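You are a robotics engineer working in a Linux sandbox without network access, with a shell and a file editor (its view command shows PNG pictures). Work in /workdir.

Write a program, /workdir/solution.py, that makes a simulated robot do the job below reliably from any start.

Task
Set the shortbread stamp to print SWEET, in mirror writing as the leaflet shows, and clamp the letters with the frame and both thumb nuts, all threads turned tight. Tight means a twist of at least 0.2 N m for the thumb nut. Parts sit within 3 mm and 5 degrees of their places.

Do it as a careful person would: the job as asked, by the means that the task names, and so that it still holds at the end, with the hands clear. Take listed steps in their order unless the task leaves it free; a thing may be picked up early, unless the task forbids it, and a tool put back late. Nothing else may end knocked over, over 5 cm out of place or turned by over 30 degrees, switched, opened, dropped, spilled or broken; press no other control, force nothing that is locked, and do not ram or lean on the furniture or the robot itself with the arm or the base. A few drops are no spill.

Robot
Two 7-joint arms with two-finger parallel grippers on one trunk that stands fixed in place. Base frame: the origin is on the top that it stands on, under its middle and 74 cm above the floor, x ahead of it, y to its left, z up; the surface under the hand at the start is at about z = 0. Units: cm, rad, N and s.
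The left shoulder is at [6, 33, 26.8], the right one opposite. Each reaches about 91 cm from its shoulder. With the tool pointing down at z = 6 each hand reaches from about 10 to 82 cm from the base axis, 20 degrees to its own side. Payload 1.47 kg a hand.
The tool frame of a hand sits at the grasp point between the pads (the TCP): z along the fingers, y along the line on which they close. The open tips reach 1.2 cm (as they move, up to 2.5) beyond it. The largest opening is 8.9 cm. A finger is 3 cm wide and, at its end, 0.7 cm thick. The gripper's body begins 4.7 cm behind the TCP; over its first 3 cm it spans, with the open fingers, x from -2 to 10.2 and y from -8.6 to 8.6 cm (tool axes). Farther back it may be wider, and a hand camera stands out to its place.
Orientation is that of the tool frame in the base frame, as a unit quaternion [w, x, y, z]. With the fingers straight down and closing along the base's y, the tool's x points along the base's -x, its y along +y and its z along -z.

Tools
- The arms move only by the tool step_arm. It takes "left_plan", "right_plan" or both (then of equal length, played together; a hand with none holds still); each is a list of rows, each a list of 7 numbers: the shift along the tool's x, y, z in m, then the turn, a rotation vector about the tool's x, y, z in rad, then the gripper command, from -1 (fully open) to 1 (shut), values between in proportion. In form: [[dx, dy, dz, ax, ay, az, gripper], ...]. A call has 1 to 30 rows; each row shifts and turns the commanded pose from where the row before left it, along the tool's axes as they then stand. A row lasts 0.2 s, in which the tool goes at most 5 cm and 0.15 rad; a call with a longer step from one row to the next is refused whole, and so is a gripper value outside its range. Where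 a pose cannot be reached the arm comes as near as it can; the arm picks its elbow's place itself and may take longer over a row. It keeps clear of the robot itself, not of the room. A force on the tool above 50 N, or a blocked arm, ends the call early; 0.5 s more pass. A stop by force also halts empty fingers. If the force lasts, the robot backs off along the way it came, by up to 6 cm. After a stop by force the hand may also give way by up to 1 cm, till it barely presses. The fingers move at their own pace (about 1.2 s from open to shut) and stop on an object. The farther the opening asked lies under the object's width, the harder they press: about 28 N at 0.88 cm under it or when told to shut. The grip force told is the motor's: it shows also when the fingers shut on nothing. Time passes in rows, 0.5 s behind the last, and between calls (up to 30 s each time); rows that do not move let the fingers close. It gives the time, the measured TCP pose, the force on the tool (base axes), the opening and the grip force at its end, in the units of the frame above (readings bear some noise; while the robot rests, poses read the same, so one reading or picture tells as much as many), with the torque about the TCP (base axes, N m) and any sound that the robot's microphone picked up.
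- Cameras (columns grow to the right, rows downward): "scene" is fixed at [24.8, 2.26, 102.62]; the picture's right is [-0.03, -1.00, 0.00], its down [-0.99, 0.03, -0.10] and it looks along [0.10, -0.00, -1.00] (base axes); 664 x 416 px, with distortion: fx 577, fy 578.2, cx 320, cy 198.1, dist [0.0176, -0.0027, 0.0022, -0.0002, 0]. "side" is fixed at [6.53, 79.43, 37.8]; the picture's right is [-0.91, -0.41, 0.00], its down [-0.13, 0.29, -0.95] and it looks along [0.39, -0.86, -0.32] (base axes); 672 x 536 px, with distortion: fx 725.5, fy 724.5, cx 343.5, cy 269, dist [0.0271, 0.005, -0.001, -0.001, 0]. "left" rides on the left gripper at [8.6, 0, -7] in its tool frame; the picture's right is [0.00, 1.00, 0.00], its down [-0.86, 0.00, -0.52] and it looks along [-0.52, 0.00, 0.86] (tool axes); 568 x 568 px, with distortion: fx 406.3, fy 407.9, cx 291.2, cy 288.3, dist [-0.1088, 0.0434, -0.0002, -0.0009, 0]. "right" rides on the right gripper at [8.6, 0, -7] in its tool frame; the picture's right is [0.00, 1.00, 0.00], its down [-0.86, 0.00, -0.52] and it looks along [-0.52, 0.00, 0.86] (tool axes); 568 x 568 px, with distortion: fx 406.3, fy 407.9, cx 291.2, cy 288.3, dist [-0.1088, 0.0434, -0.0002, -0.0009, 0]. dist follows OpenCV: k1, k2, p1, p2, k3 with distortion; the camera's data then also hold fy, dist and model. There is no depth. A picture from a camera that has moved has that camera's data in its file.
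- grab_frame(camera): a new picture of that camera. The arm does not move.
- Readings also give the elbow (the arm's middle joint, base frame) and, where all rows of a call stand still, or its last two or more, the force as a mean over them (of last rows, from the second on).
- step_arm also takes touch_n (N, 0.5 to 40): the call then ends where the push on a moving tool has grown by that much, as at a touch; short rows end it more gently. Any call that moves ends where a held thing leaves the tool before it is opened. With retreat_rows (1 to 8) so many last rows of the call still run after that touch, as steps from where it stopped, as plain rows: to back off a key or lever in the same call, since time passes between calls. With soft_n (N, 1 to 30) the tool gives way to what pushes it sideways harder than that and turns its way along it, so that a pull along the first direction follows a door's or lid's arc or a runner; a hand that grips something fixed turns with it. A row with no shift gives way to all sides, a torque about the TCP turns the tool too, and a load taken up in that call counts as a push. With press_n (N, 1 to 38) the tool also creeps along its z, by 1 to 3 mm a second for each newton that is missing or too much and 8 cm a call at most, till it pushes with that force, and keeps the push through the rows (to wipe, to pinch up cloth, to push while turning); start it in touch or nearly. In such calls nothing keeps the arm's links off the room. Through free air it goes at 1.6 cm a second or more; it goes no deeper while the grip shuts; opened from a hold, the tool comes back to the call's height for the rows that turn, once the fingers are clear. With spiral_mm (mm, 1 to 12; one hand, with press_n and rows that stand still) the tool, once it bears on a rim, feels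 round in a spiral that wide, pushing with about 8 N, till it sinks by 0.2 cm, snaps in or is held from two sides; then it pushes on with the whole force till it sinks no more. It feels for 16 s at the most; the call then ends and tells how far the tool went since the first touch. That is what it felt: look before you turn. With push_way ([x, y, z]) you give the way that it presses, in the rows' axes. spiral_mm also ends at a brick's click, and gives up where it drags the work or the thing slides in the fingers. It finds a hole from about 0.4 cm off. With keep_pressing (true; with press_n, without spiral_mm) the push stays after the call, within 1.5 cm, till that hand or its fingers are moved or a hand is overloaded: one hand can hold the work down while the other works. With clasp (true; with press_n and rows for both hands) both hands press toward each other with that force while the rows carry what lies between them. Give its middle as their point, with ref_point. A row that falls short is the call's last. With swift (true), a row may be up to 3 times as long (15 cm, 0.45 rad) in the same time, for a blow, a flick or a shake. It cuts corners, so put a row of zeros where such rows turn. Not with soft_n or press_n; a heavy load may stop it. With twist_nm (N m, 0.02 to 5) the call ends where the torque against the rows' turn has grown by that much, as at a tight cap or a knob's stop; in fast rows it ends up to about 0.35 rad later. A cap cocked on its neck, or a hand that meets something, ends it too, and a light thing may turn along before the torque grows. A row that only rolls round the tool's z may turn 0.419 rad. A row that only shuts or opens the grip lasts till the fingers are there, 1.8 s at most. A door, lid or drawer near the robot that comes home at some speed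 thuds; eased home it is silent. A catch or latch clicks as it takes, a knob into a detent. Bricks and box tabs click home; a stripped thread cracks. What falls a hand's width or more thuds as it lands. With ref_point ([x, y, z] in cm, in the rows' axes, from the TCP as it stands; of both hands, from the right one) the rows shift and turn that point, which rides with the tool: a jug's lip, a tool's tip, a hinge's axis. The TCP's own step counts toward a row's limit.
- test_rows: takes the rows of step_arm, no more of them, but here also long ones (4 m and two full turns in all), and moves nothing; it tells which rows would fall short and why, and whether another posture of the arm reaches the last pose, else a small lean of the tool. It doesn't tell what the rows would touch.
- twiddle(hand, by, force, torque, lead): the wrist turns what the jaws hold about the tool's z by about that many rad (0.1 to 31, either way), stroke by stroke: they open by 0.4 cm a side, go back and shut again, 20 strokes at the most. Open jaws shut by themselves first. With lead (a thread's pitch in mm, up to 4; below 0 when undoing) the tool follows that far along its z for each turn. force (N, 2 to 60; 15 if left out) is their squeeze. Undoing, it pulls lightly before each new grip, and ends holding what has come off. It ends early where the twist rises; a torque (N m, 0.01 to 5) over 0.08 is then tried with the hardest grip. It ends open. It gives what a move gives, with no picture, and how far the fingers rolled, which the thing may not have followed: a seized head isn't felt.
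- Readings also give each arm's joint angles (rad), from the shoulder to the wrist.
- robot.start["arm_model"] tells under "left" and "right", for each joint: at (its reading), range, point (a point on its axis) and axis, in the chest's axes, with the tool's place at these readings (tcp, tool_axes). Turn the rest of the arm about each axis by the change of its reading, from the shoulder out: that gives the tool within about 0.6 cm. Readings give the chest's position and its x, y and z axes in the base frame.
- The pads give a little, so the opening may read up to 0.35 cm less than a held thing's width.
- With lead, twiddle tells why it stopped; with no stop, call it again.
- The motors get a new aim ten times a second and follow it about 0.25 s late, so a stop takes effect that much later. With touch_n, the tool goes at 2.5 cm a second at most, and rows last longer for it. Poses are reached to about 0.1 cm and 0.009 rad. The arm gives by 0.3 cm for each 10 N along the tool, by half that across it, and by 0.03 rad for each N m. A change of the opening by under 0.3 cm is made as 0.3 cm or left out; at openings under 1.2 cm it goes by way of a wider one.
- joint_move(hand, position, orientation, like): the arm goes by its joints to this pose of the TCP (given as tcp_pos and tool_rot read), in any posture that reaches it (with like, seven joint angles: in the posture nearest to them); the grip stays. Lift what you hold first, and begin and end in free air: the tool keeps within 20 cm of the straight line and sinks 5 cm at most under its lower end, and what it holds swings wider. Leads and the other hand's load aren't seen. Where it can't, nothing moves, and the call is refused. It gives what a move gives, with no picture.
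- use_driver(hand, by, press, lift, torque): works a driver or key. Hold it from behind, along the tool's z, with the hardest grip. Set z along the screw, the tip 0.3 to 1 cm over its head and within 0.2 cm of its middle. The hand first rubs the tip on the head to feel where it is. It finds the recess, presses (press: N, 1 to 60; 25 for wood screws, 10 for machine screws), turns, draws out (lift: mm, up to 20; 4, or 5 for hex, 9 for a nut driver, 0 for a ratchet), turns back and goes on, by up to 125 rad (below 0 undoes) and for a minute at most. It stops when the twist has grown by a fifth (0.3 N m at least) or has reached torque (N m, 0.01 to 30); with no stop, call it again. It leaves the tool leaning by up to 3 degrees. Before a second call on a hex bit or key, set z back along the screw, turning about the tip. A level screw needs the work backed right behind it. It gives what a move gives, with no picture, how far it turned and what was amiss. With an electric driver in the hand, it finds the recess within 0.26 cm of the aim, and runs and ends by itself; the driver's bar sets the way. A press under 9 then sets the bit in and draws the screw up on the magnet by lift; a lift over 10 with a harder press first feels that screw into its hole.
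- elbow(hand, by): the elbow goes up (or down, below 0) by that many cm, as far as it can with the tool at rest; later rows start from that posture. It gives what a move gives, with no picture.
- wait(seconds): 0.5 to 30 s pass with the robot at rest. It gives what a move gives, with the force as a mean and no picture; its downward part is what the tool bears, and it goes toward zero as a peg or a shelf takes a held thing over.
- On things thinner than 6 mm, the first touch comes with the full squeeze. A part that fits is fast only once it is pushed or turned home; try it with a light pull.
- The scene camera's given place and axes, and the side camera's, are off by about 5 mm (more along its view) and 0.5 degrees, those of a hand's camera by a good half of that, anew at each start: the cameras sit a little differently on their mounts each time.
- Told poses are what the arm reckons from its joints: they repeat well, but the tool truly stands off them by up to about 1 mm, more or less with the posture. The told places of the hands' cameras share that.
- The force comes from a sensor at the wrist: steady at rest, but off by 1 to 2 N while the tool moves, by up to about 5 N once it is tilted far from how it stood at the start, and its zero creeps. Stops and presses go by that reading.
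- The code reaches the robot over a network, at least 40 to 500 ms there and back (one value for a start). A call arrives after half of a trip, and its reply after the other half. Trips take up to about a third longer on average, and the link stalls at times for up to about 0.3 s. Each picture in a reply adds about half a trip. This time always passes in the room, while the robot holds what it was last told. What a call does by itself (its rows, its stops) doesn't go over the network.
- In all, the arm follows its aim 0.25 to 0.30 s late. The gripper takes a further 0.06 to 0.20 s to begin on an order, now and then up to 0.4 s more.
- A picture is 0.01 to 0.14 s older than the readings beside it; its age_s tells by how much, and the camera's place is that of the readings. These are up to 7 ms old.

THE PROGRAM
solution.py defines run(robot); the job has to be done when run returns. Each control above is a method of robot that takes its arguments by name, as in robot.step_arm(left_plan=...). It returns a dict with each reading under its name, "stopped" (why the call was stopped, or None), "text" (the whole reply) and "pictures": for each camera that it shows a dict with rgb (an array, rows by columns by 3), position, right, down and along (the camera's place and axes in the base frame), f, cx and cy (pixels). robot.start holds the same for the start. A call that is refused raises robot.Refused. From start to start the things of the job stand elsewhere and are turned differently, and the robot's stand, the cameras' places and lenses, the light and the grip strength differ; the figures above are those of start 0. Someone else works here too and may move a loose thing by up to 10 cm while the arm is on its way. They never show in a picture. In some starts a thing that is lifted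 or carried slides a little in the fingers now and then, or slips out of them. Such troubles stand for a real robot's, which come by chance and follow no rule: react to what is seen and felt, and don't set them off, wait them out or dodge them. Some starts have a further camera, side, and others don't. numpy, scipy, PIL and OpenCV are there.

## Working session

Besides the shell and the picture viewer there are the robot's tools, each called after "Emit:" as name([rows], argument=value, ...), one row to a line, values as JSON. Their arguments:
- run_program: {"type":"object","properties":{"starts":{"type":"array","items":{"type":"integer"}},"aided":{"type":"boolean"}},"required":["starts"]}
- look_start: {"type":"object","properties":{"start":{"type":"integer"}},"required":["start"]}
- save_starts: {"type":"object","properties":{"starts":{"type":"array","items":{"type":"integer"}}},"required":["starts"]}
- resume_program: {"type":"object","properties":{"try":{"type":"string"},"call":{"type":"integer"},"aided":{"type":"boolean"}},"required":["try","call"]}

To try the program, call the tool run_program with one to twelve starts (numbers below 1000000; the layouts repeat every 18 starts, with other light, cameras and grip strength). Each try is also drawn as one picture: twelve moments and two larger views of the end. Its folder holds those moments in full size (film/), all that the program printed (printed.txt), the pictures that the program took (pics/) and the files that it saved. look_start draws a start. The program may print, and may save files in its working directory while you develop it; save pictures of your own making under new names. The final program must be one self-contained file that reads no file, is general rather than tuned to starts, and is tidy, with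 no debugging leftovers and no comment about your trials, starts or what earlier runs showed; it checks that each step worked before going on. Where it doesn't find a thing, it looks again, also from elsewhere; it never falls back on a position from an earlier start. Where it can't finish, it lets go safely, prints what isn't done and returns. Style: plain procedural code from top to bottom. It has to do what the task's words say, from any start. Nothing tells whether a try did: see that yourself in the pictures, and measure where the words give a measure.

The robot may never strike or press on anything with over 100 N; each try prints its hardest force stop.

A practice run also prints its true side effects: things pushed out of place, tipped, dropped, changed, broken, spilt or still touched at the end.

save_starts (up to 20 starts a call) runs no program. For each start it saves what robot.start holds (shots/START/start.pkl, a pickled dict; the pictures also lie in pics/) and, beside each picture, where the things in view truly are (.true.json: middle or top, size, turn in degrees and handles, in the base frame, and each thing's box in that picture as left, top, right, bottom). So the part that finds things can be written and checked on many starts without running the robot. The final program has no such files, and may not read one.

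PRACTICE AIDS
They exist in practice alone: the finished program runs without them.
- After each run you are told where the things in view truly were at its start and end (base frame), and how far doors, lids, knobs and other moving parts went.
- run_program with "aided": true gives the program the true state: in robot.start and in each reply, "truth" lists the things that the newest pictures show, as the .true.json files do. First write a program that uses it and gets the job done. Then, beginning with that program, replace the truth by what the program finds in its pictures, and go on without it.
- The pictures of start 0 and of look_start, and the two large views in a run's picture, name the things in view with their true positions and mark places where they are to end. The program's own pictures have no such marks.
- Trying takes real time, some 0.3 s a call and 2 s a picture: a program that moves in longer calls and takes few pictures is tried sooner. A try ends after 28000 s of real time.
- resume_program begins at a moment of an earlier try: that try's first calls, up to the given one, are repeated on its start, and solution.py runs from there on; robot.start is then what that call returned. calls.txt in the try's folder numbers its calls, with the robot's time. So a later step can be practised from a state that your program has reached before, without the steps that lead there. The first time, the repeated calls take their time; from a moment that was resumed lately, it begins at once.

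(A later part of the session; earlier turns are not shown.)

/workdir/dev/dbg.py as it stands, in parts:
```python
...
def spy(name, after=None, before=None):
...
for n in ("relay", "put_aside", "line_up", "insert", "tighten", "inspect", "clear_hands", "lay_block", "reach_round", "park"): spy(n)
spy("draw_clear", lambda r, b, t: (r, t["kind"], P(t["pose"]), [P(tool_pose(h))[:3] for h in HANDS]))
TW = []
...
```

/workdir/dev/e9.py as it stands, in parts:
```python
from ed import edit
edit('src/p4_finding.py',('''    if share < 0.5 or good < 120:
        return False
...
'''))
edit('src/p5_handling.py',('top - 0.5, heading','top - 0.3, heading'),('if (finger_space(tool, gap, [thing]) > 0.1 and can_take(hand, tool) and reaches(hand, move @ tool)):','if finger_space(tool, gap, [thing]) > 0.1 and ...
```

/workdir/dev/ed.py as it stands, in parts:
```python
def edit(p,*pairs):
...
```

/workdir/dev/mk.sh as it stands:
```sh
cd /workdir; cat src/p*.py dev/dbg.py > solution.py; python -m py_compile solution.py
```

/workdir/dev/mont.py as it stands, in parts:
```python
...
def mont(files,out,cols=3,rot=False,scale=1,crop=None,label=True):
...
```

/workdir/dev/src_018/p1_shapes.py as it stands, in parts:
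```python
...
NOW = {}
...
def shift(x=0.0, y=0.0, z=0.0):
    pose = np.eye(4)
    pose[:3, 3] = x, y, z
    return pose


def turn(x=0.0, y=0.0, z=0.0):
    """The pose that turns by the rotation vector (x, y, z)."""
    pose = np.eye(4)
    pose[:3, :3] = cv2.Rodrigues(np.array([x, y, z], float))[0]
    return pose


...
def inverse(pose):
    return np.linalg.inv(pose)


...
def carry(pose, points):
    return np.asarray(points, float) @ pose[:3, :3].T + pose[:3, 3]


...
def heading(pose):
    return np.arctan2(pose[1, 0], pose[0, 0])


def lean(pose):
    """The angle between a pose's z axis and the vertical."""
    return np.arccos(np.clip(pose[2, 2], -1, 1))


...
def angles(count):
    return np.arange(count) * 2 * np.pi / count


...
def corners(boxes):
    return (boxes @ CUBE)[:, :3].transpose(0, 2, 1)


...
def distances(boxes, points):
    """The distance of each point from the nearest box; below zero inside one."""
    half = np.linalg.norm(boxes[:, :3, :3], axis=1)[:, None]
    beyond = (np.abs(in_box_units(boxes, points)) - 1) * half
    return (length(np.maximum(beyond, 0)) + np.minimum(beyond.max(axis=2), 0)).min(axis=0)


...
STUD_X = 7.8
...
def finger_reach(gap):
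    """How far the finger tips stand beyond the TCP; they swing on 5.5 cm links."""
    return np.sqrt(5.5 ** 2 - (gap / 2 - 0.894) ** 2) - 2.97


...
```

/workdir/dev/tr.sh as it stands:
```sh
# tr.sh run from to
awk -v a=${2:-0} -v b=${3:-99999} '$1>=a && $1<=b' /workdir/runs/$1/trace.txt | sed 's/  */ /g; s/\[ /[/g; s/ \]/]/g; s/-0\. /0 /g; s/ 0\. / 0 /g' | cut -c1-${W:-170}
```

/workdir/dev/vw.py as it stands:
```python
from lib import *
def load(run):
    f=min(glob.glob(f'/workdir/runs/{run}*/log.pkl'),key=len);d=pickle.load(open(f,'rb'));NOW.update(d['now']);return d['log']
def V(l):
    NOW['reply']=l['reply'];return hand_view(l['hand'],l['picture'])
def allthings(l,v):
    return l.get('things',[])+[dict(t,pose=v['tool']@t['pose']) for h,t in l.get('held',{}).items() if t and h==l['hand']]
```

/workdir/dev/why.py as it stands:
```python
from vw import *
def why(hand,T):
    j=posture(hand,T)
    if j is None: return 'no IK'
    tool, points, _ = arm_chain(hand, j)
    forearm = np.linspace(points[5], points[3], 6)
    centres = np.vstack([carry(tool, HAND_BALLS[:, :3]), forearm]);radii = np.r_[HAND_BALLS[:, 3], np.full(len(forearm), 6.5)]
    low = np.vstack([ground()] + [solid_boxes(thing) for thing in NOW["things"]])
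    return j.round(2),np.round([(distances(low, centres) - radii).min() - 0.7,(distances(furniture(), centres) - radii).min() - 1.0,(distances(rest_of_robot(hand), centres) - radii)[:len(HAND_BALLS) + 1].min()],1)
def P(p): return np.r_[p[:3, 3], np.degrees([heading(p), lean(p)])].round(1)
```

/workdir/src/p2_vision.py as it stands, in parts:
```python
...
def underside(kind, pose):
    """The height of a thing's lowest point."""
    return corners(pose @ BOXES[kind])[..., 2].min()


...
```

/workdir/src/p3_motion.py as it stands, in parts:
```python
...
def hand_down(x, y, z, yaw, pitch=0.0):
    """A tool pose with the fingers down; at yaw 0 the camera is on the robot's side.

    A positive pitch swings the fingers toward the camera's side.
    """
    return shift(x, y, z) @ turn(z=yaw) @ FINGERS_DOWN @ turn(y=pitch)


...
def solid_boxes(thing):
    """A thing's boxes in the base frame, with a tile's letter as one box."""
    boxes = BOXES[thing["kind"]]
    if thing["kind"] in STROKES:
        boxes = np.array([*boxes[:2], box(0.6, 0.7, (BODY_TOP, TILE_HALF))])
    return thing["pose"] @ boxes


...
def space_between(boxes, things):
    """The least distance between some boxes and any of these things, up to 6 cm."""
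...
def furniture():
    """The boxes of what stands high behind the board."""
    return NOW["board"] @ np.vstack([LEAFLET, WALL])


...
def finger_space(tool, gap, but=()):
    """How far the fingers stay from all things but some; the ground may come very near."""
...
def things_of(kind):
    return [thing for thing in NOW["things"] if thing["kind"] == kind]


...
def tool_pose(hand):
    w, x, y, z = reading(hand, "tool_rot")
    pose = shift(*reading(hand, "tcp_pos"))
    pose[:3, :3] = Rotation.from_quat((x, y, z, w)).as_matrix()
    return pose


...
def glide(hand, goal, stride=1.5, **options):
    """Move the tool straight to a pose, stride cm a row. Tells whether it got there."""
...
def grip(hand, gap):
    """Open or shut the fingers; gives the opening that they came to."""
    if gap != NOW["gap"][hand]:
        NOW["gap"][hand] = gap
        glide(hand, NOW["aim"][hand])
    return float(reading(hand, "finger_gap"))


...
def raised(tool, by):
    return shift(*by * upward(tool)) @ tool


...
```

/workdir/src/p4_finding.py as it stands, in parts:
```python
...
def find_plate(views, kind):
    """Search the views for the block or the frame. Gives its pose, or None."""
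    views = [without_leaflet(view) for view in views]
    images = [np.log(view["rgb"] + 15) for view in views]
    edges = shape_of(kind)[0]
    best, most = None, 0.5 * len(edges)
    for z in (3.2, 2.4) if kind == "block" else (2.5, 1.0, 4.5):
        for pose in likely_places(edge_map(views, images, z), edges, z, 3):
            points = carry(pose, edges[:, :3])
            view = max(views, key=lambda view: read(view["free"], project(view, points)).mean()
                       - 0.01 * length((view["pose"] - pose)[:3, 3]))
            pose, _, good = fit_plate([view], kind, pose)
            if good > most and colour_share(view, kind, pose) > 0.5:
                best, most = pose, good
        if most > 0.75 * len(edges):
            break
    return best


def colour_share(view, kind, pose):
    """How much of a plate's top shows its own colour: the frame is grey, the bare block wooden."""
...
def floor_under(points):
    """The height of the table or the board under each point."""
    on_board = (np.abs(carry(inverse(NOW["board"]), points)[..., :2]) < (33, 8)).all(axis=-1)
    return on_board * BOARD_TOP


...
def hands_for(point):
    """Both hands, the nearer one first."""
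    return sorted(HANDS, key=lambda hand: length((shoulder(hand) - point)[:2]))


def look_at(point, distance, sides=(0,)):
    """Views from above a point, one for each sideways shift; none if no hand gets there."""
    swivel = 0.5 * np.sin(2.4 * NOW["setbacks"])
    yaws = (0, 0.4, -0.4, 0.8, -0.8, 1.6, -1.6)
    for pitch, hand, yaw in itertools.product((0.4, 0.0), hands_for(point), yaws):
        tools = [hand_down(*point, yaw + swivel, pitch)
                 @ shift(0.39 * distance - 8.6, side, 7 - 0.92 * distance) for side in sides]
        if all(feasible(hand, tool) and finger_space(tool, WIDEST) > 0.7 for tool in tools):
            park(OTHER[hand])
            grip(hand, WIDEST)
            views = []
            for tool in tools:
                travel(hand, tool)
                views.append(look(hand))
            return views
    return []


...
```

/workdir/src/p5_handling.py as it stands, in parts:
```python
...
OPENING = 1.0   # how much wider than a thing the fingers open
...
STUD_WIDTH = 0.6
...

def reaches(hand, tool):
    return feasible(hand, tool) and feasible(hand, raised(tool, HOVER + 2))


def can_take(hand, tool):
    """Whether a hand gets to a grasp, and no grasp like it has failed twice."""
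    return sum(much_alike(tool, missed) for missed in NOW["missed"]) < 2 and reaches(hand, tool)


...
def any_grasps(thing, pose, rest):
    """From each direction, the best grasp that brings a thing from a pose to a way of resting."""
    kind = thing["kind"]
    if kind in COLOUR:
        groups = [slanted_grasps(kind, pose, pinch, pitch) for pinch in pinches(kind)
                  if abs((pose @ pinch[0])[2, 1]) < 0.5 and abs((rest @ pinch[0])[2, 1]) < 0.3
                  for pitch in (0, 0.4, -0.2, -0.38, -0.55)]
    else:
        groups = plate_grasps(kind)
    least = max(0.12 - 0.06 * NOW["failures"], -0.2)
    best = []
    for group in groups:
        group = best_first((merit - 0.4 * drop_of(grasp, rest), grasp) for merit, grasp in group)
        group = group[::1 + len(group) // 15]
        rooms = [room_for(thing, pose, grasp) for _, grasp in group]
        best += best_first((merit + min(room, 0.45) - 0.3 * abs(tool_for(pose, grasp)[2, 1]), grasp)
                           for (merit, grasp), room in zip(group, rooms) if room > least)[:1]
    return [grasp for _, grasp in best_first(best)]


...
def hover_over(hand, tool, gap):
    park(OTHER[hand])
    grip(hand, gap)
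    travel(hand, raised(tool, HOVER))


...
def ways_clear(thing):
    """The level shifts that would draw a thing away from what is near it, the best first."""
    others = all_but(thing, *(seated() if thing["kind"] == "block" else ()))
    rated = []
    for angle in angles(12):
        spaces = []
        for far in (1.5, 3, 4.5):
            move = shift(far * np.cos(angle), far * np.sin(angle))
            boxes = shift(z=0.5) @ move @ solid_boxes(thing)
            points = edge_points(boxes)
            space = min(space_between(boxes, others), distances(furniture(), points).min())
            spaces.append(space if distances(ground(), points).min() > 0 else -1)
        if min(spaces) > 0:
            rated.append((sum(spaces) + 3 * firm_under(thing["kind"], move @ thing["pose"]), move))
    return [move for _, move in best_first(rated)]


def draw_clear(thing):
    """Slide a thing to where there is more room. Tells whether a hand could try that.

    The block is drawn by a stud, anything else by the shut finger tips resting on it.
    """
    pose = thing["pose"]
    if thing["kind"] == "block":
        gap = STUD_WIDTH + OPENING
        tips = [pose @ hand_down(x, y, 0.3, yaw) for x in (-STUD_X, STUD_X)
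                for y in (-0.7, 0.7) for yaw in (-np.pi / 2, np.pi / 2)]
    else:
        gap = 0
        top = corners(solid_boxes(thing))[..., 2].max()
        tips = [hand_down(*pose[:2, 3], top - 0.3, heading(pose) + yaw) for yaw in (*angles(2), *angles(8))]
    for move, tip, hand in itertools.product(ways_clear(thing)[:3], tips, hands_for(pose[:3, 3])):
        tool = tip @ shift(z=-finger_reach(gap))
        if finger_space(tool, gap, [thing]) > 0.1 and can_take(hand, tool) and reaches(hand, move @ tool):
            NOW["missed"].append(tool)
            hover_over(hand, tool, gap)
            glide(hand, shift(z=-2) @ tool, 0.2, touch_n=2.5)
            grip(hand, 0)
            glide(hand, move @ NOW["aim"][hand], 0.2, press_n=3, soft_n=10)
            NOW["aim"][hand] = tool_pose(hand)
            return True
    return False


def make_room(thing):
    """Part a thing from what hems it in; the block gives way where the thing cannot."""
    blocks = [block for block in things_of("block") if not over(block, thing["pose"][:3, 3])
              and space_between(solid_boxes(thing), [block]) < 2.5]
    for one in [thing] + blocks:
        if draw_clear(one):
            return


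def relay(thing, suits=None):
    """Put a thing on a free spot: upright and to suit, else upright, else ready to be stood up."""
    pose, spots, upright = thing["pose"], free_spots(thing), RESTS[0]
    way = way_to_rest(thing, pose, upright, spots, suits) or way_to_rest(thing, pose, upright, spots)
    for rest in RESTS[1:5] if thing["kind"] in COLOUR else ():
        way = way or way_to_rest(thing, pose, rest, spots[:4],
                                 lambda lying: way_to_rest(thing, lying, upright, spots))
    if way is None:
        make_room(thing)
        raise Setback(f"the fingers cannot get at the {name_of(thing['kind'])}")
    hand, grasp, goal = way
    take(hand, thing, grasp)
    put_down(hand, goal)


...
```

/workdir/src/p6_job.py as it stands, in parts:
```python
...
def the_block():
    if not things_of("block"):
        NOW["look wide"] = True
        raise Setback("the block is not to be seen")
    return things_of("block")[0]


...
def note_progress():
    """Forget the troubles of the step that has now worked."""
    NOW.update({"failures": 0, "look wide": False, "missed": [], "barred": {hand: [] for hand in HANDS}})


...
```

View /workdir/dev/m1.png

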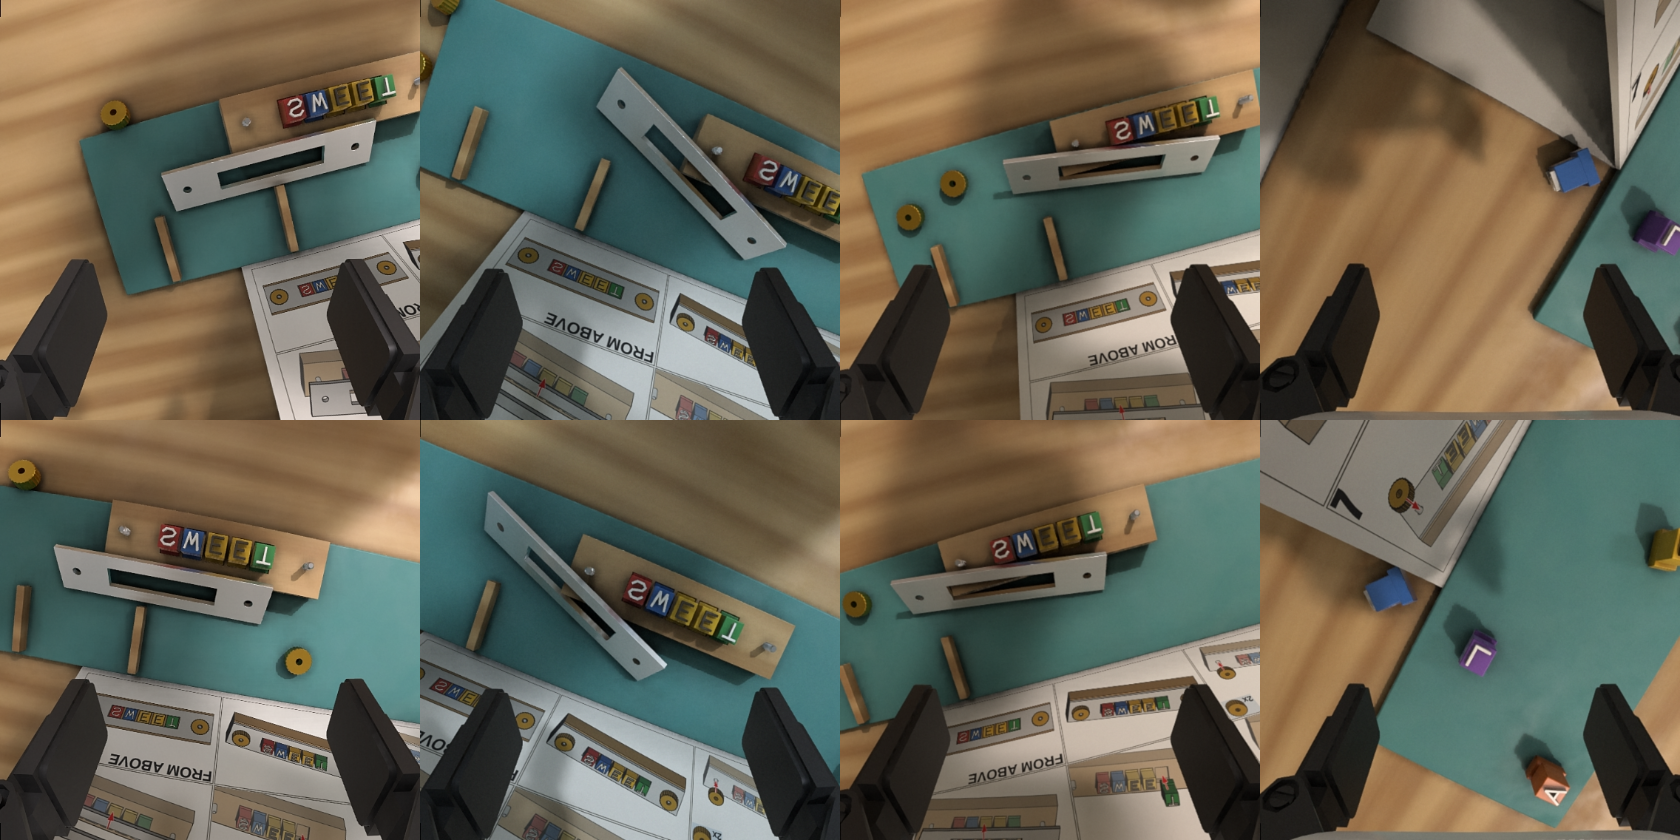

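```bash
cd /workdir/dev && for s in 720 724 727; do echo == $s; W=200 sh tr.sh 023_start$s | grep -A7 -B3 'draw_clear [TF]' | grep -v survey | head -14; done; cat rs.py; cat > t41.py <<'E'
from why import *
L=load('023_start735');l=L[85];NOW['reply']=l['reply'];NOW['things']=[dict(t) for t in l['things']];note_progress();NOW['failures']=3
W=things_of('W')[0];print(P(W['pose']),[m[:2,3] for m in ways_clear(W)])
for pitch in (0,.4,-.4):
  for yaw in angles(8):
    T=hand_down(*W['pose'][:2,3],1.3,yaw,pitch)@shift(z=-finger_reach(0))
    print(pitch,round(yaw,1),round(finger_space(T,0,[W]),2),why('left',T)[-1],why('left',raised(T,5.5))[-1])
E
python t41.py
```

```text
== 720
1225.1 find #98 frame [36.8 -5.5 1. -90.7 15.1] 0.00 None 
1245.0 > ['draw_clear'] step_arm stopped in row 23 (right hand): touch
1250.4 > ['draw_clear'] step_arm pressed
1255.8 draw_clear True frame [36.78 -5.53 0.98 -90.71 15.14] [array([26.06, 51.97, 28.02]), array([32.25, -5.45, 2.4])]
1255.8 SETBACK relay the fingers cannot get at the frame
1318.2 inspect_plate #105 block [46.93 -1.69 3.2 -96.73 0.]
1326.0 inspect_plate #107 frame [32.77 -5.6 0.5 -91.23 0.]
1326.0 find #107 frame [32.8 -5.6 0.5 -91.2 0.] 0.00 None 
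1342.8 track #108 True 1 [-0.08 0.08 -0.07 0 0 -0.06]
1342.8 sight #108 [-0.08 0.08 -0.07 0 0 -0.06]
== 724
1249.2 inspect_plate #107 block [42.73 19.27 1.74 -90.11 0.]
1270.5 inspect_plate #109 frame [63.14 40.63 1.15 -178.27 73.62]
1270.5 find #109 frame [63.1 40.6 1.1 -178.3 73.6] 0.00 None 
1270.5 draw_clear False frame [63.14 40.63 1.15 -178.27 73.62] [array([62.21, 45.82, 19.21]), array([26. , -52.01, 28.02])]
1270.5 SETBACK relay the fingers cannot get at the frame
1414.2 inspect_plate #126 frame [39.08 15.99 2.76 -90.39 49.82]
1436.6 track #127 True 1 [0. 0.02 0.02 0 0. 0.29]
1436.6 sight #127 [0. 0.02 0.02 0 0. 0.29]
1445.7 take left frame gap 1.2 17.1 [0. 1.6 2.16] q7 1.066
1455.0 check_hold #128 [0.03 0 0.04 0.02 0.28 -0.08]
== 727
1174.7 find #104 frame [35.4 8.7 0.9 -90.7 11.7] 0.00 None 
1196.5 > ['draw_clear'] step_arm stopped in row 23 (left hand): touch
1201.7 > ['draw_clear'] step_arm pressed
1207.0 draw_clear True frame [35.35 8.69 0.92 -90.71 11.74] [array([30.79, 8.74, 2.44]), array([25.96, -51.99, 27.99])]
1207.0 SETBACK relay the fingers cannot get at the frame
1269.3 inspect_plate #111 block [40.25 10.82 3.2 -90.31 0.]
1276.7 inspect_plate #113 frame [31.02 8.77 0.5 -91.03 0.]
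1276.7 find #113 frame [31. 8.8 0.5 -91. 0.] 0.00 None 
1297.6 track #114 True 1 [-0.01 0.06 -0.02 0 0 0.02]
1297.6 sight #114 [-0.01 0.06 -0.02 0 0 0.02]
import sys,glob,pickle
f=sorted(glob.glob(f'/workdir/runs/{sys.argv[1]}*/log.pkl'))[0];d=pickle.load(open(f,'rb'));i=int(sys.argv[2]);l=d['log'][i]
n=dict(d['now'],things=l['things'],held=l['held']);n['look wide']=False;n['setbacks']=0
pickle.dump(n,open('/workdir/dev/resume.pkl','wb'))
print(f,[x for x in open(f.replace('log.pkl','calls.txt')) if 'grab_frame' in x][i],l['tag'])
[56.2 31.2  0.8 52.4 90. ] [array([0. , 4.5]), array([2.25 , 3.897]), array([3.897, 2.25 ]), array([4.5, 0. ])]
0 0.0 -1.12 K K
0 0.8 -2.53 [ 4.9 -2.9 34.1] [10.  -0.2 34.1]
0 1.6 -0.06 [ 4.5 -2.  34.1] [ 9.7 -0.4 34.1]
0 2.4 -0.47 [ 5.1 -5.6 34.1] [10.1 -2.9 34.1]
0 3.1 -1.12 [ 5.9 -1.5 34.1] [10.8 -1.5 34.1]
0 3.9 -2.53 [ 4.9 -2.9 34.1] [10.  -0.2 34.1]
0 4.7 -0.06 [ 4.5 -2.  34.1] [ 9.7 -0.4 34.1]
0 5.5 -0.47 [ 5.1 -2.6 34.1] [10.1  0.2 34.1]
0.4 0.0 -3.28 K K
0.4 0.8 -1.72 [ 5.7 -1.5 42.2] [10.8 -1.3 42.1]
0.4 1.6 0.06 [ 4.2  1.5 35.3] [ 9.2  2.3 35. ]
0.4 2.4 0.0 [ 3.2 -1.3 29.3] [ 8.6  1.5 28.3]
0.4 3.1 -0.09 K K
0.4 3.9 -2.49 [ 3.2 -1.  29.6] [ 8.6  1.8 28.6]
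0.4 4.7 -3.23 [ 4.6 -4.1 35.5] [ 9.4 -1.3 35.2]
0.4 5.5 -1.74 [ 5.5 -6.7 42.3] [10.9 -3.9 42.2]
-0.4 0.0 -0.09 K K
-0.4 0.8 -2.49 [ 3.2 -1.  29.6] [ 7.8  1.8 28.6]
-0.4 1.6 -3.23 [ 4.2 -4.1 35.5] [ 9.4 -1.3 35.2]
-0.4 2.4 -1.74 [ 4.5 -5.8 42.3] [10.  -7.3 42.2]
-0.4 3.1 -3.28 [ 4.5 -4.8 45.3] [10.  -2.6 45.3]
-0.4 3.9 -1.72 [ 4.5 -1.5 42.2] [10.  -1.3 42.1]
-0.4 4.7 0.06 [ 4.2  1.1 35.3] [ 9.2  2.3 35. ]
-0.4 5.5 0.0 [ 3.2  2.2 29.3] [ 8.4  4.5 28.3]
```

```bash
cd /workdir/dev && cat ed.py && cp -r ../src src_023 && cat > e10.py <<'E'
from ed import edit
edit('src/p5_handling.py',
('''        tips = [pose @ hand_down(x, y, 0.3, yaw) for x in (-STUD_X, STUD_X)
                for y in (-0.7, 0.7) for yaw in (-np.pi / 2, np.pi / 2)]
''','''        tips = [pose @ hand_down(x, y, 0.3, yaw) for x in (-STUD_X, STUD_X)
                for y in (0, -1, 1) for yaw in (-np.pi / 2, np.pi / 2)]
'''),
('''        tips = [hand_down(*pose[:2, 3], top - 0.3, heading(pose) + yaw) for yaw in (*angles(2), *angles(8))]
''','''        tips = [hand_down(*pose[:2, 3], top - 0.3, heading(pose) + yaw) @ turn(x=tilt)
                for tilt in (0, 0.45, -0.45) for yaw in (*angles(2), *angles(12))]
'''),
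('def make_room(thing):','def relay(','''def make_room(thing):
    """Part a thing from what hems it in.

    A block beside it gives way where the thing cannot, and first where the frame leans steeply on it.
    """
    kind, pose = thing["kind"], thing["pose"]
    order = [thing]
    if kind != "block" and underside(kind, pose) < floor_under(pose[:3, 3]) + 1.2:
        order += [block for block in things_of("block") if space_between(solid_boxes(thing), [block]) < 2.5]
    if (kind == "frame" and lean(pose) > 0.45) != (len(NOW["missed"]) % 3 == 2):
        order.reverse()
    for one in order:
        if draw_clear(one):
            return


'''))
edit('src/p4_finding.py',
('''    for pitch, hand, yaw in itertools.product((0.4, 0.0), hands_for(point), yaws):
        tools = [hand_down(*point, yaw + swivel, pitch)
                 @ shift(0.39 * distance - 8.6, side, 7 - 0.92 * distance) for side in sides]
''','''    for far, pitch, hand, yaw in itertools.product((distance, distance + 4), (0.4, 0.0, -0.3),
                                                   hands_for(point), yaws):
        tools = [hand_down(*point, yaw + swivel, pitch) @ shift(0.39 * far - 8.6, side, 7 - 0.92 * far)
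                 for side in sides]
'''),
('''            if good > most and colour_share(view, kind, pose) > 0.5:
''','''            in_the_open = distances(furniture(), pose[None, :3, 3]).min() > 1
            if good > most and in_the_open and colour_share(view, kind, pose) > 0.5:
'''))
E
python e10.py; grep -n -A22 'def make_room' ../src/p5_handling.py; cat > t41.py <<'E'
from why import *
import lib
G=vars(lib)
def show(hand,tool,gap): print('   hover',hand,P(tool),gap)
def gl(hand,goal,*a,**k): print('   glide',P(goal),k); NOW['aim'][hand]=goal
G.update(hover_over=show,glide=gl,grip=lambda *a:0,park=lambda h:0,travel=lambda h,t:print('   travel',h,P(t)),look=lambda h:0)
for run,i,k in (('023_start735',85,'W'),('023_start729',79,'frame'),('023_start732',97,'frame'),('023_start723',105,'frame')):
    L=load(run);l=L[i];NOW['reply']=l['reply'];NOW['things']=[dict(t) for t in l['things']];note_progress();NOW['failures']=1;NOW['held']=l['held']
    t=things_of(k)[0];print(run,P(t['pose']),P(the_block()['pose']),[m[:2,3] for m in ways_clear(the_block())]);t0=time.time()
    make_room(t);print(time.time()-t0)
    if k=='W':
        for s in range(6):
            NOW['setbacks']=s;t0=time.time();print(s,look_at(t['pose'][:3,3],19,(-6,6)),time.time()-t0)
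E
python t41.py
```

```text
def edit(p,*pairs):
    p='/workdir/'+p;s=open(p).read()
    for pr in pairs:
        if len(pr)==2:
            assert s.count(pr[0])==1,(p,pr[0],s.count(pr[0])); s=s.replace(*pr)
        else:
            a=s.index(pr[0]);b=s.index(pr[1],a) if pr[1] else len(s); s=s[:a]+pr[2]+s[b:]
    open(p,'w').write(s)
335:def make_room(thing):
336-    """Part a thing from what hems it in.
337-
338-    A block beside it gives way where the thing cannot, and first where the frame leans steeply on it.
339-    """
340-    kind, pose = thing["kind"], thing["pose"]
341-    order = [thing]
342-    if kind != "block" and underside(kind, pose) < floor_under(pose[:3, 3]) + 1.2:
343-        order += [block for block in things_of("block") if space_between(solid_boxes(thing), [block]) < 2.5]
344-    if (kind == "frame" and lean(pose) > 0.45) != (len(NOW["missed"]) % 3 == 2):
345-        order.reverse()
346-    for one in order:
347-        if draw_clear(one):
348-            return
349-
350-
351-def relay(thing, suits=None):
352-    """Put a thing on a free spot: upright and to suit, else upright, else ready to be stood up."""
353-    pose, spots, upright = thing["pose"], free_spots(thing), RESTS[0]
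354-    way = way_to_rest(thing, pose, upright, spots, suits) or way_to_rest(thing, pose, upright, spots)
355-    for rest in RESTS[1:5] if thing["kind"] in COLOUR else ():
356-        way = way or way_to_rest(thing, pose, rest, spots[:4],
357-                                 lambda lying: way_to_rest(thing, lying, upright, spots))
023_start735 [56.2 31.2  0.8 52.4 90. ] [ 34.3   2.4   2.4 -87.6   0. ] [array([-3.897, -2.25 ]), array([-2.25 , -3.897]), array([-4.5,  0. ]), array([-0. , -4.5]), array([-3.897,  2.25 ]), array([-2.25 ,  3.897]), array([0. , 4.5])]
1.233419418334961
   travel left [ 62.1  36.5  10.  -88.3 157.1]
   travel left [ 50.1  36.2  10.  -88.3 157.1]
0 [0, 0] 0.03521323204040527
   travel left [ 60.   38.2  10.  -69.  157.1]
   travel left [ 48.8  33.9  10.  -69.  157.1]
1 [0, 0] 0.03557610511779785
   travel left [ 51.6  26.8  11.2 151.5 162.8]
   travel left [ 57.4  37.4  11.2 151.5 162.8]
2 [0, 0] 0.2911214828491211
   travel left [ 59.5  38.4  10.  -65.6 157.1]
   travel left [ 48.6  33.4  10.  -65.6 157.1]
3 [0, 0] 0.03405022621154785
   travel left [ 51.7  26.8  11.2 152.1 162.8]
   travel left [ 57.3  37.4  11.2 152.1 162.8]
4 [0, 0] 0.31440162658691406
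   travel left [ 52.7  25.9  11.2 164.6 162.8]
   travel left [ 55.9  37.5  11.2 164.6 162.8]
5 [0, 0] 0.2956726551055908
023_start729 [  39.8    6.1    2.6 -112.6   49. ] [ 37.3  15.    3.2 -90.    0. ] []
0.09984779357910156
023_start732 [ 43.3   4.5   2.8 -98.3  49.1] [ 40.5   9.6   3.2 -90.1   0. ] []
   hover left [ 43.3   4.5   6.7  81.7 180. ] 0
   glide [ 43.3   4.5   4.7  81.7 180. ] {'touch_n': 2.5}
   glide [ 45.6   0.6   4.7  81.7 180. ] {'press_n': 3, 'soft_n': 10}
0.13407540321350098
023_start723 [ 44.6  -3.1   2.4 -90.7  37.1] [ 40.5   3.3   3.2 -91.2   0. ] [array([-4.5,  0. ]), array([-3.897,  2.25 ]), array([-3.897, -2.25 ]), array([-2.25 ,  3.897]), array([-2.25 , -3.897])]
   hover left [ 40.7  11.1   6.   -1.2 180. ] 1.6
   glide [ 40.7  11.1   4.   -1.2 180. ] {'touch_n': 2.5}
   glide [ 36.2  11.1   4.   -1.2 180. ] {'press_n': 3, 'soft_n': 10}
0.07221555709838867
```

```bash
cd /workdir/dev && cat > t42.py <<'E'
from why import *
for run,i in (('023_start729',79),('023_start732',97)):
    L=load(run);l=L[i];NOW['reply']=l['reply'];NOW['things']=[dict(t) for t in l['things']];b=the_block();f=things_of('frame')
    print([round(space_between(shift(-d,0,z)@solid_boxes(b),f),2) for z in (0,.5) for d in (0,1.5,3,4.5)])
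L=load('023_start735');l=L[85];NOW['reply']=l['reply'];NOW['things']=[dict(t) for t in l['things']];note_progress();NOW['failures']=3
W=things_of('W')[0]
for tilt,pitch in ((.45,0),(-.45,0),(0,.4),(0,-.4)):
  for yaw in angles(12):
    T=hand_down(*W['pose'][:2,3],1.3,yaw,pitch)@turn(x=tilt)@shift(z=-finger_reach(0))
    if finger_space(T,0,[W])>-.5: print(tilt,pitch,round(yaw,1),round(finger_space(T,0,[W]),2),why('left',T)[-1],why('left',raised(T,5.5))[-1])
E
python t42.py
```

```text
[np.float64(-0.21), np.float64(-0.03), np.float64(1.02), np.float64(2.21), np.float64(-0.22), np.float64(-0.16), np.float64(0.73), np.float64(2.09)]
[np.float64(-0.21), np.float64(0.13), np.float64(1.25), np.float64(2.51), np.float64(-0.24), np.float64(-0.2), np.float64(0.95), np.float64(2.38)]
0.45 0 0.0 -0.36 [ 4.8  0.7 35.5] [ 9.6  4.1 35.3]
0.45 0 0.5 -0.23 [ 4.   1.  30.9] [ 8.7  5.  29.1]
0.45 0 1.0 -0.3 K K
0.45 0 1.6 -0.06 K K
0.45 0 4.7 -0.09 [ 5.1 -5.7 46.7] [10.  -5.3 49.1]
0.45 0 5.2 -0.16 [ 5.1 -3.1 45. ] [10.  -2.  47.1]
0.45 0 5.8 0.17 [ 5.1  0.1 40. ] [10.   2.1 41.2]
-0.45 0 1.6 -0.09 [ 5.1 -4.7 46.7] [10.  -4.6 49.1]
-0.45 0 2.1 -0.16 [ 5.1 -7.3 45. ] [10.  -6.1 47.1]
-0.45 0 2.6 0.17 [ 5.1 -2.1 40.9] [10.  -0.1 42. ]
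-0.45 0 3.1 -0.36 [ 4.8  0.7 35.6] [ 9.6  4.1 35.3]
-0.45 0 3.7 -0.23 [ 4.   1.  30.9] [ 8.7  5.  29.1]
-0.45 0 4.2 -0.3 K [ 7.1  5.4 24.7]
-0.45 0 4.7 -0.06 K K
0 0.4 1.6 0.06 [ 4.2  1.5 35.3] [ 9.2  2.3 35. ]
0 0.4 2.1 -0.08 [ 3.3 -0.4 30.9] [ 8.7  2.3 30.3]
0 0.4 2.6 0.13 K [ 8.6  0.9 26.6]
0 0.4 3.1 -0.09 K K
0 -0.4 0.0 -0.09 K K
0 -0.4 4.7 0.06 [ 4.2  1.1 35.3] [ 9.2  2.3 35. ]
0 -0.4 5.2 -0.08 [ 3.3  1.9 30.9] [ 8.7  4.2 30.3]
0 -0.4 5.8 0.13 K [ 7.1  4.8 26.6]
```

```bash
cd /workdir/dev && cat > e11.py <<'E'
from ed import edit
edit('src/p5_handling.py',
('''def reaches(hand, tool):''','''def least_room():
    """The room that the fingers need; the more has failed, the less is asked for."""
    return max(0.12 - 0.06 * NOW["failures"], -0.2)


def reaches(hand, tool):'''),
('''    least = max(0.12 - 0.06 * NOW["failures"], -0.2)
    best = []''','''    best = []'''),
('if room > least)[:1]','if room > least_room())[:1]'),
('''        if min(spaces) > 0:
''','''        if min(spaces) > -0.3 and min(spaces[1:]) > 0:
'''),
('def draw_clear(thing):','def make_room(','''def draw_clear(thing, tight_spot):
    """Slide a thing to where there is more room. Tells whether a hand could try that.

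    The block is drawn by the stud next to the tight spot, anything else by the shut
    finger tips resting on it.
    """
    pose = thing["pose"]
    if thing["kind"] == "block":
        gap = STUD_WIDTH + OPENING
        stud = np.copysign(STUD_X, carry(inverse(pose), tight_spot)[0])
        tips = [pose @ hand_down(x, y, 0.3, yaw) for x in (stud, -stud)
                for y in (0, -1, 1) for yaw in (-np.pi / 2, np.pi / 2)]
    else:
        gap = 0
        top = corners(solid_boxes(thing))[..., 2].max()
        tips = [hand_down(*pose[:2, 3], top - 0.3, heading(pose) + yaw) @ turn(x=tilt)
                for tilt in (0, 0.45, -0.45) for yaw in (*angles(2), *angles(24))]
    tools = [tip @ shift(z=-finger_reach(gap)) for tip in tips]
    tools = [tool for tool in tools if finger_space(tool, gap, [thing]) > least_room()]
    for move, tool, hand in itertools.product(ways_clear(thing)[:3], tools, hands_for(pose[:3, 3])):
        if can_take(hand, tool) and reaches(hand, move @ tool):
            NOW["missed"].append(tool)
            hover_over(hand, tool, gap)
            glide(hand, raised(tool, -2), 0.2, touch_n=2.5)
            grip(hand, 0)
            glide(hand, move @ NOW["aim"][hand], 0.2, press_n=3, soft_n=10)
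            NOW["aim"][hand] = tool_pose(hand)
            return True
    return False


'''),
('if draw_clear(one):','if draw_clear(one, pose[:3, 3]):'))
edit('dev/dbg.py',('spy("draw_clear", lambda r, b, t:','spy("draw_clear", lambda r, b, t, s:'))
E
python e11.py; python t41.py | grep -v -E 'travel|\[0, 0\]'; sh mk.sh; python rs.py 023_start729 76
```

```text
023_start735 [56.2 31.2  0.8 52.4 90. ] [ 34.3   2.4   2.4 -87.6   0. ] [array([-3.897, -2.25 ]), array([-2.25 , -3.897]), array([-4.5,  0. ]), array([-0. , -4.5]), array([-3.897,  2.25 ]), array([-2.25 ,  3.897]), array([0. , 4.5])]
0.4393796920776367
023_start729 [  39.8    6.1    2.6 -112.6   49. ] [ 37.3  15.    3.2 -90.    0. ] [array([-2.25 ,  3.897]), array([-3.897,  2.25 ]), array([-4.5,  0. ])]
   hover left [ 37.3  22.8   6.    0.  180. ] 1.6
   glide [ 37.3  22.8   4.    0.  180. ] {'touch_n': 2.5}
   glide [ 35.1  26.7   4.    0.  180. ] {'press_n': 3, 'soft_n': 10}
0.12010002136230469
023_start732 [ 43.3   4.5   2.8 -98.3  49.1] [ 40.5   9.6   3.2 -90.1   0. ] [array([-4.5,  0. ]), array([-3.897,  2.25 ]), array([-3.897, -2.25 ]), array([-2.25 ,  3.897])]
   hover left [ 40.5  17.4   6.   -0.1 180. ] 1.6
   glide [ 40.5  17.4   4.   -0.1 180. ] {'touch_n': 2.5}
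   glide [ 36.   17.4   4.   -0.1 180. ] {'press_n': 3, 'soft_n': 10}
0.1279277801513672
023_start723 [ 44.6  -3.1   2.4 -90.7  37.1] [ 40.5   3.3   3.2 -91.2   0. ] [array([-4.5,  0. ]), array([-3.897,  2.25 ]), array([-3.897, -2.25 ]), array([-2.25 ,  3.897]), array([-2.25 , -3.897])]
   hover left [ 40.4  -4.4   6.   -1.2 180. ] 1.6
   glide [ 40.4  -4.4   4.   -1.2 180. ] {'touch_n': 2.5}
   glide [ 35.9  -4.4   4.   -1.2 180. ] {'press_n': 3, 'soft_n': 10}
0.13608932495117188
/workdir/runs/023_start729/log.pkl 409 895.5 s grab_frame
 survey
```

Emit:
resume_program(try="023_start729", call=409, aided=true)

```text
start 729: the program ran to its end; ended at 1520 s after 189 calls; force stops 0; side effects: none; picture: runs/024_start729/film.png
truly, at the start (base frame, cm): stamp block middle [37.3, 15.0, 2.8], turned -90.0 degrees; red letter tile middle [33.6, 27.7, 2.2], turned 20.0 degrees; blue letter tile middle [35.9, 47.5, 2.2], turned -16.0 degrees; yellow letter tile middle [41.5, 45.7, 2.2], turned 77.0 degrees; yellow letter tile middle [30.1, 17.6, 0.8], turned 2.0 degrees; green letter tile middle [44.3, 16.3, 2.2], turned 85.0 degrees; letter frame middle [44.5, -6.5, 2.3], turned -90.0 degrees; thumb nut middle [39.9, -19.8, 0.6], turned 17.0 degrees; thumb nut middle [33.7, -18.6, 1.1], turned -11.0 degrees; purple letter tile middle [44.3, 38.5, 2.2], turned 0.0 degrees; stamp leaflet middle [57.9, 15.0, 13.3], turned -90.0 degrees; teal work board middle [40.3, 15.0, 1.0], turned -90.0 degrees; orange letter tile middle [35.8, 44.0, 2.2], turned -90.0 degrees
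truly, at the end (base frame, cm): stamp block middle [37.3, 15.0, 2.8], turned -90.0 degrees; red letter tile middle [37.2, 11.1, 3.8], turned 90.0 degrees; blue letter tile middle [37.3, 13.0, 3.8], turned -90.0 degrees; yellow letter tile middle [37.3, 17.3, 3.9], turned -90.0 degrees; yellow letter tile middle [28.0, 26.2, 0.8], turned 58.0 degrees; green letter tile middle [38.8, 20.6, 4.0], turned -104.0 degrees; letter frame middle [39.5, 6.3, 2.6], turned -104.0 degrees; thumb nut middle [39.9, -19.8, 0.6], turned 17.0 degrees; thumb nut middle [33.7, -18.6, 1.1], turned -11.0 degrees; stamp leaflet middle [57.9, 15.0, 13.3], turned -90.0 degrees; teal work board middle [40.3, 15.0, 1.0], turned -90.0 degrees; purple letter tile middle [44.3, 38.5, 2.2], turned 0.0 degrees; orange letter tile middle [35.8, 44.0, 2.2], turned -90.0 degrees
Looking again: the fingers cannot get at the frame.
Looking again: the fingers cannot get at the frame.
Looking again: the fingers cannot get at the frame.
Looking again: the fingers cannot get at the frame.
Looking again: the fingers cannot get at the frame.
Looking again: the fingers cannot get at the frame.
dev: enough
```

```bash
cd /workdir/dev && W=250 sh tr.sh 024_start729 | head -50; cat > t40.py <<'E'
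from why import *
ims=[]
L=load(sys.argv[1])
for i in sys.argv[2:]:
    ims.append(L[int(i)]['picture']['rgb'][:,:,::-1].copy())
mont(ims,'m1.png',4,scale=.7)
E
python t40.py 024_start729 5 6 12 13
```

```text
939.9 survey #4 block [37.3 15. 3.1 -90.1 0.] 0.00; frame [39.9 6.2 1.3 -107.5 35.9] 0.00; nut [27.5 25.7 0.5 2.1 0.] 0.15; L [44.3 38.5 2.2 0.1 0.] 0.05; A [35.7 44. 2.2 -91.4 0.] 0.23; T [38.9 20.6 3.9 -92.2 90.] 0.03; nut [40. -19.3 1.4 -5. 0.] 0.
970.1 inspect_plate #6 frame [40.02 6.18 2.64 -108.49 49.15]
970.1 draw_clear False block [37.33 15.02 3.2 -90.07 0.] [array([45.05, 11.07, 18.43]), array([25.98, -52. , 28.01])]
991.5 > ['draw_clear'] step_arm stopped in row 24 (left hand): touch
997.0 > ['draw_clear'] step_arm pressed
1002.2 draw_clear True frame [40.02 6.18 2.64 -108.49 49.15] [array([42.32, 2.19, 3.52]), array([25.98, -52. , 28.01])]
1002.2 SETBACK lay_block/relay the fingers cannot get at the frame
1053.8 survey #11 block [37.3 15. 3.2 -90.2 0.] 0.00; frame [39.2 6.5 2.7 -106.9 23.7] 0.00; L [44.3 38.6 2.2 -1.2 0.] 0.06; A [35.7 44. 2.2 -90.8 0.] 0.15; E [28. 26.2 0.8 172.4 90.] 0.03; T [38.9 20.5 3.9 151.7 90.] 0.04; nut [40. -19.1 1.4 -3.7 0.
1086.6 inspect_plate #13 frame [39.73 6.3 2.62 -107.02 49.19]
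1086.6 draw_clear False block [37.3 15.04 3.2 -90.15 0.] [array([42.46, 12.78, 19.89]), array([25.99, -52. , 27.94])]
1107.9 > ['draw_clear'] step_arm stopped in row 24 (left hand): touch
1113.3 > ['draw_clear'] step_arm pressed
1118.5 draw_clear True frame [39.73 6.3 2.62 -107.02 49.19] [array([41.92, 2.51, 3.97]), array([25.99, -52. , 27.94])]
1118.5 SETBACK lay_block/relay the fingers cannot get at the frame
1170.7 survey #18 block [37.3 15. 3.1 -90.2 0.] 0.00; frame [39.1 6.5 2.6 -106.3 0.] 0.00; nut [27.6 25.7 0.5 -29.9 0.] 0.15; T [39.1 20.6 3.4 -103.6 100.3] 0.11; L [44.3 38.5 2.2 -1.1 0.] 0.05; A [35.8 44. 2.2 -92. 0.] 0.20; nut [40. -19.4 1.4 1.7 0
1202.7 inspect_plate #20 frame [39.73 6.3 2.64 -106.29 49.22]
1220.3 > ['draw_clear'] step_arm stopped in row 24 (left hand): touch
1225.6 > ['draw_clear'] step_arm pressed
1230.8 draw_clear True frame [39.73 6.3 2.64 -106.29 49.22] [array([41.98, 2.52, 3.83]), array([25.94, -51.96, 27.99])]
1230.8 SETBACK lay_block/relay the fingers cannot get at the frame
1267.2 survey #25 block [37.3 15. 3.1 -90.2 0.] 0.00; frame [40. 6.2 2.3 -106. 0.] 0.00; T [38.9 20.3 3.1 81.4 90.] 0.10; nut [27.5 25.8 0.5 -20.7 0.] 0.16; L [44.3 38.5 2.2 0.1 0.] 0.05; A [35.8 44.1 2.2 -90.4 0.] 0.23; nut [39.9 -19.5 1.4 -6.3 0.] 
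1294.9 inspect_plate #27 frame [39.7 6.3 2.67 -105.97 49.28]
1294.9 draw_clear False block [37.29 15.02 3.2 -90.17 0.] [array([42.85, 12.7 , 19.49]), array([25.95, -52.02, 28.01])]
1313.2 > ['draw_clear'] step_arm stopped in row 25 (left hand): touch
1318.8 > ['draw_clear'] step_arm pressed
1324.0 draw_clear True frame [39.7 6.3 2.67 -105.97 49.28] [array([41.89, 2.29, 3.76]), array([25.95, -52.02, 28.01])]
1324.0 SETBACK lay_block/relay the fingers cannot get at the frame
1371.5 survey #32 block [37.3 15. 3.2 -90.1 3.8] 0.00; frame [39.5 6.3 2.5 -105.5 29.8] 0.00; E [28. 26.3 0.8 171.6 90.] 0.07; L [44.3 38.5 2.2 -0.7 0.] 0.05; A [35.7 44. 2.2 -90.5 0.] 0.20; T [38.9 20.5 3.2 86.9 90.] 0.05; nut [40. -19.2 1.4 4.2 0.]
1403.2 inspect_plate #34 frame [39.71 6.34 2.64 -105.12 49.24]
1403.2 draw_clear False block [37.31 15.04 3.2 -90.17 0.] [array([45.16, 10.98, 19.71]), array([25.95, -52. , 27.97])]
1425.6 > ['draw_clear'] step_arm stopped in row 21 (left hand): touch
1430.5 > ['draw_clear'] step_arm pressed
1435.7 draw_clear True frame [39.71 6.34 2.64 -105.12 49.24] [array([42.02, 2.47, 3.81]), array([25.95, -52. , 27.97])]
1435.7 SETBACK lay_block/relay the fingers cannot get at the frame
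1487.5 survey #39 block [37.4 15. 3.3 -90. 2.8] 0.00; frame [39.6 6.3 2.4 -104.6 32.2] 0.00; L [44.3 38.5 2.2 -1.6 0.] 0.04; A [35.7 44. 2.2 -89.4 0.] 0.16; E [28. 26.2 0.8 -124.4 90.] 0.04; T [38.9 20.6 4.1 151.8 90.] 0.03; nut [40. -19.1 1.4 -0.8 0
1519.7 inspect_plate #41 frame [39.7 6.34 2.65 -104.29 49.19]
1519.7 draw_clear False frame [39.7 6.34 2.65 -104.29 49.19] [array([45.87, 9.66, 19.58]), array([25.96, -51.97, 27.98])]
1519.7 draw_clear False block [37.32 15.03 3.2 -90.2 0.] [array([45.87, 9.66, 19.58]), array([25.96, -51.97, 27.98])]
1519.7 SETBACK lay_block/relay the fingers cannot get at the frame
1519.7 real 706 cpu 199
```

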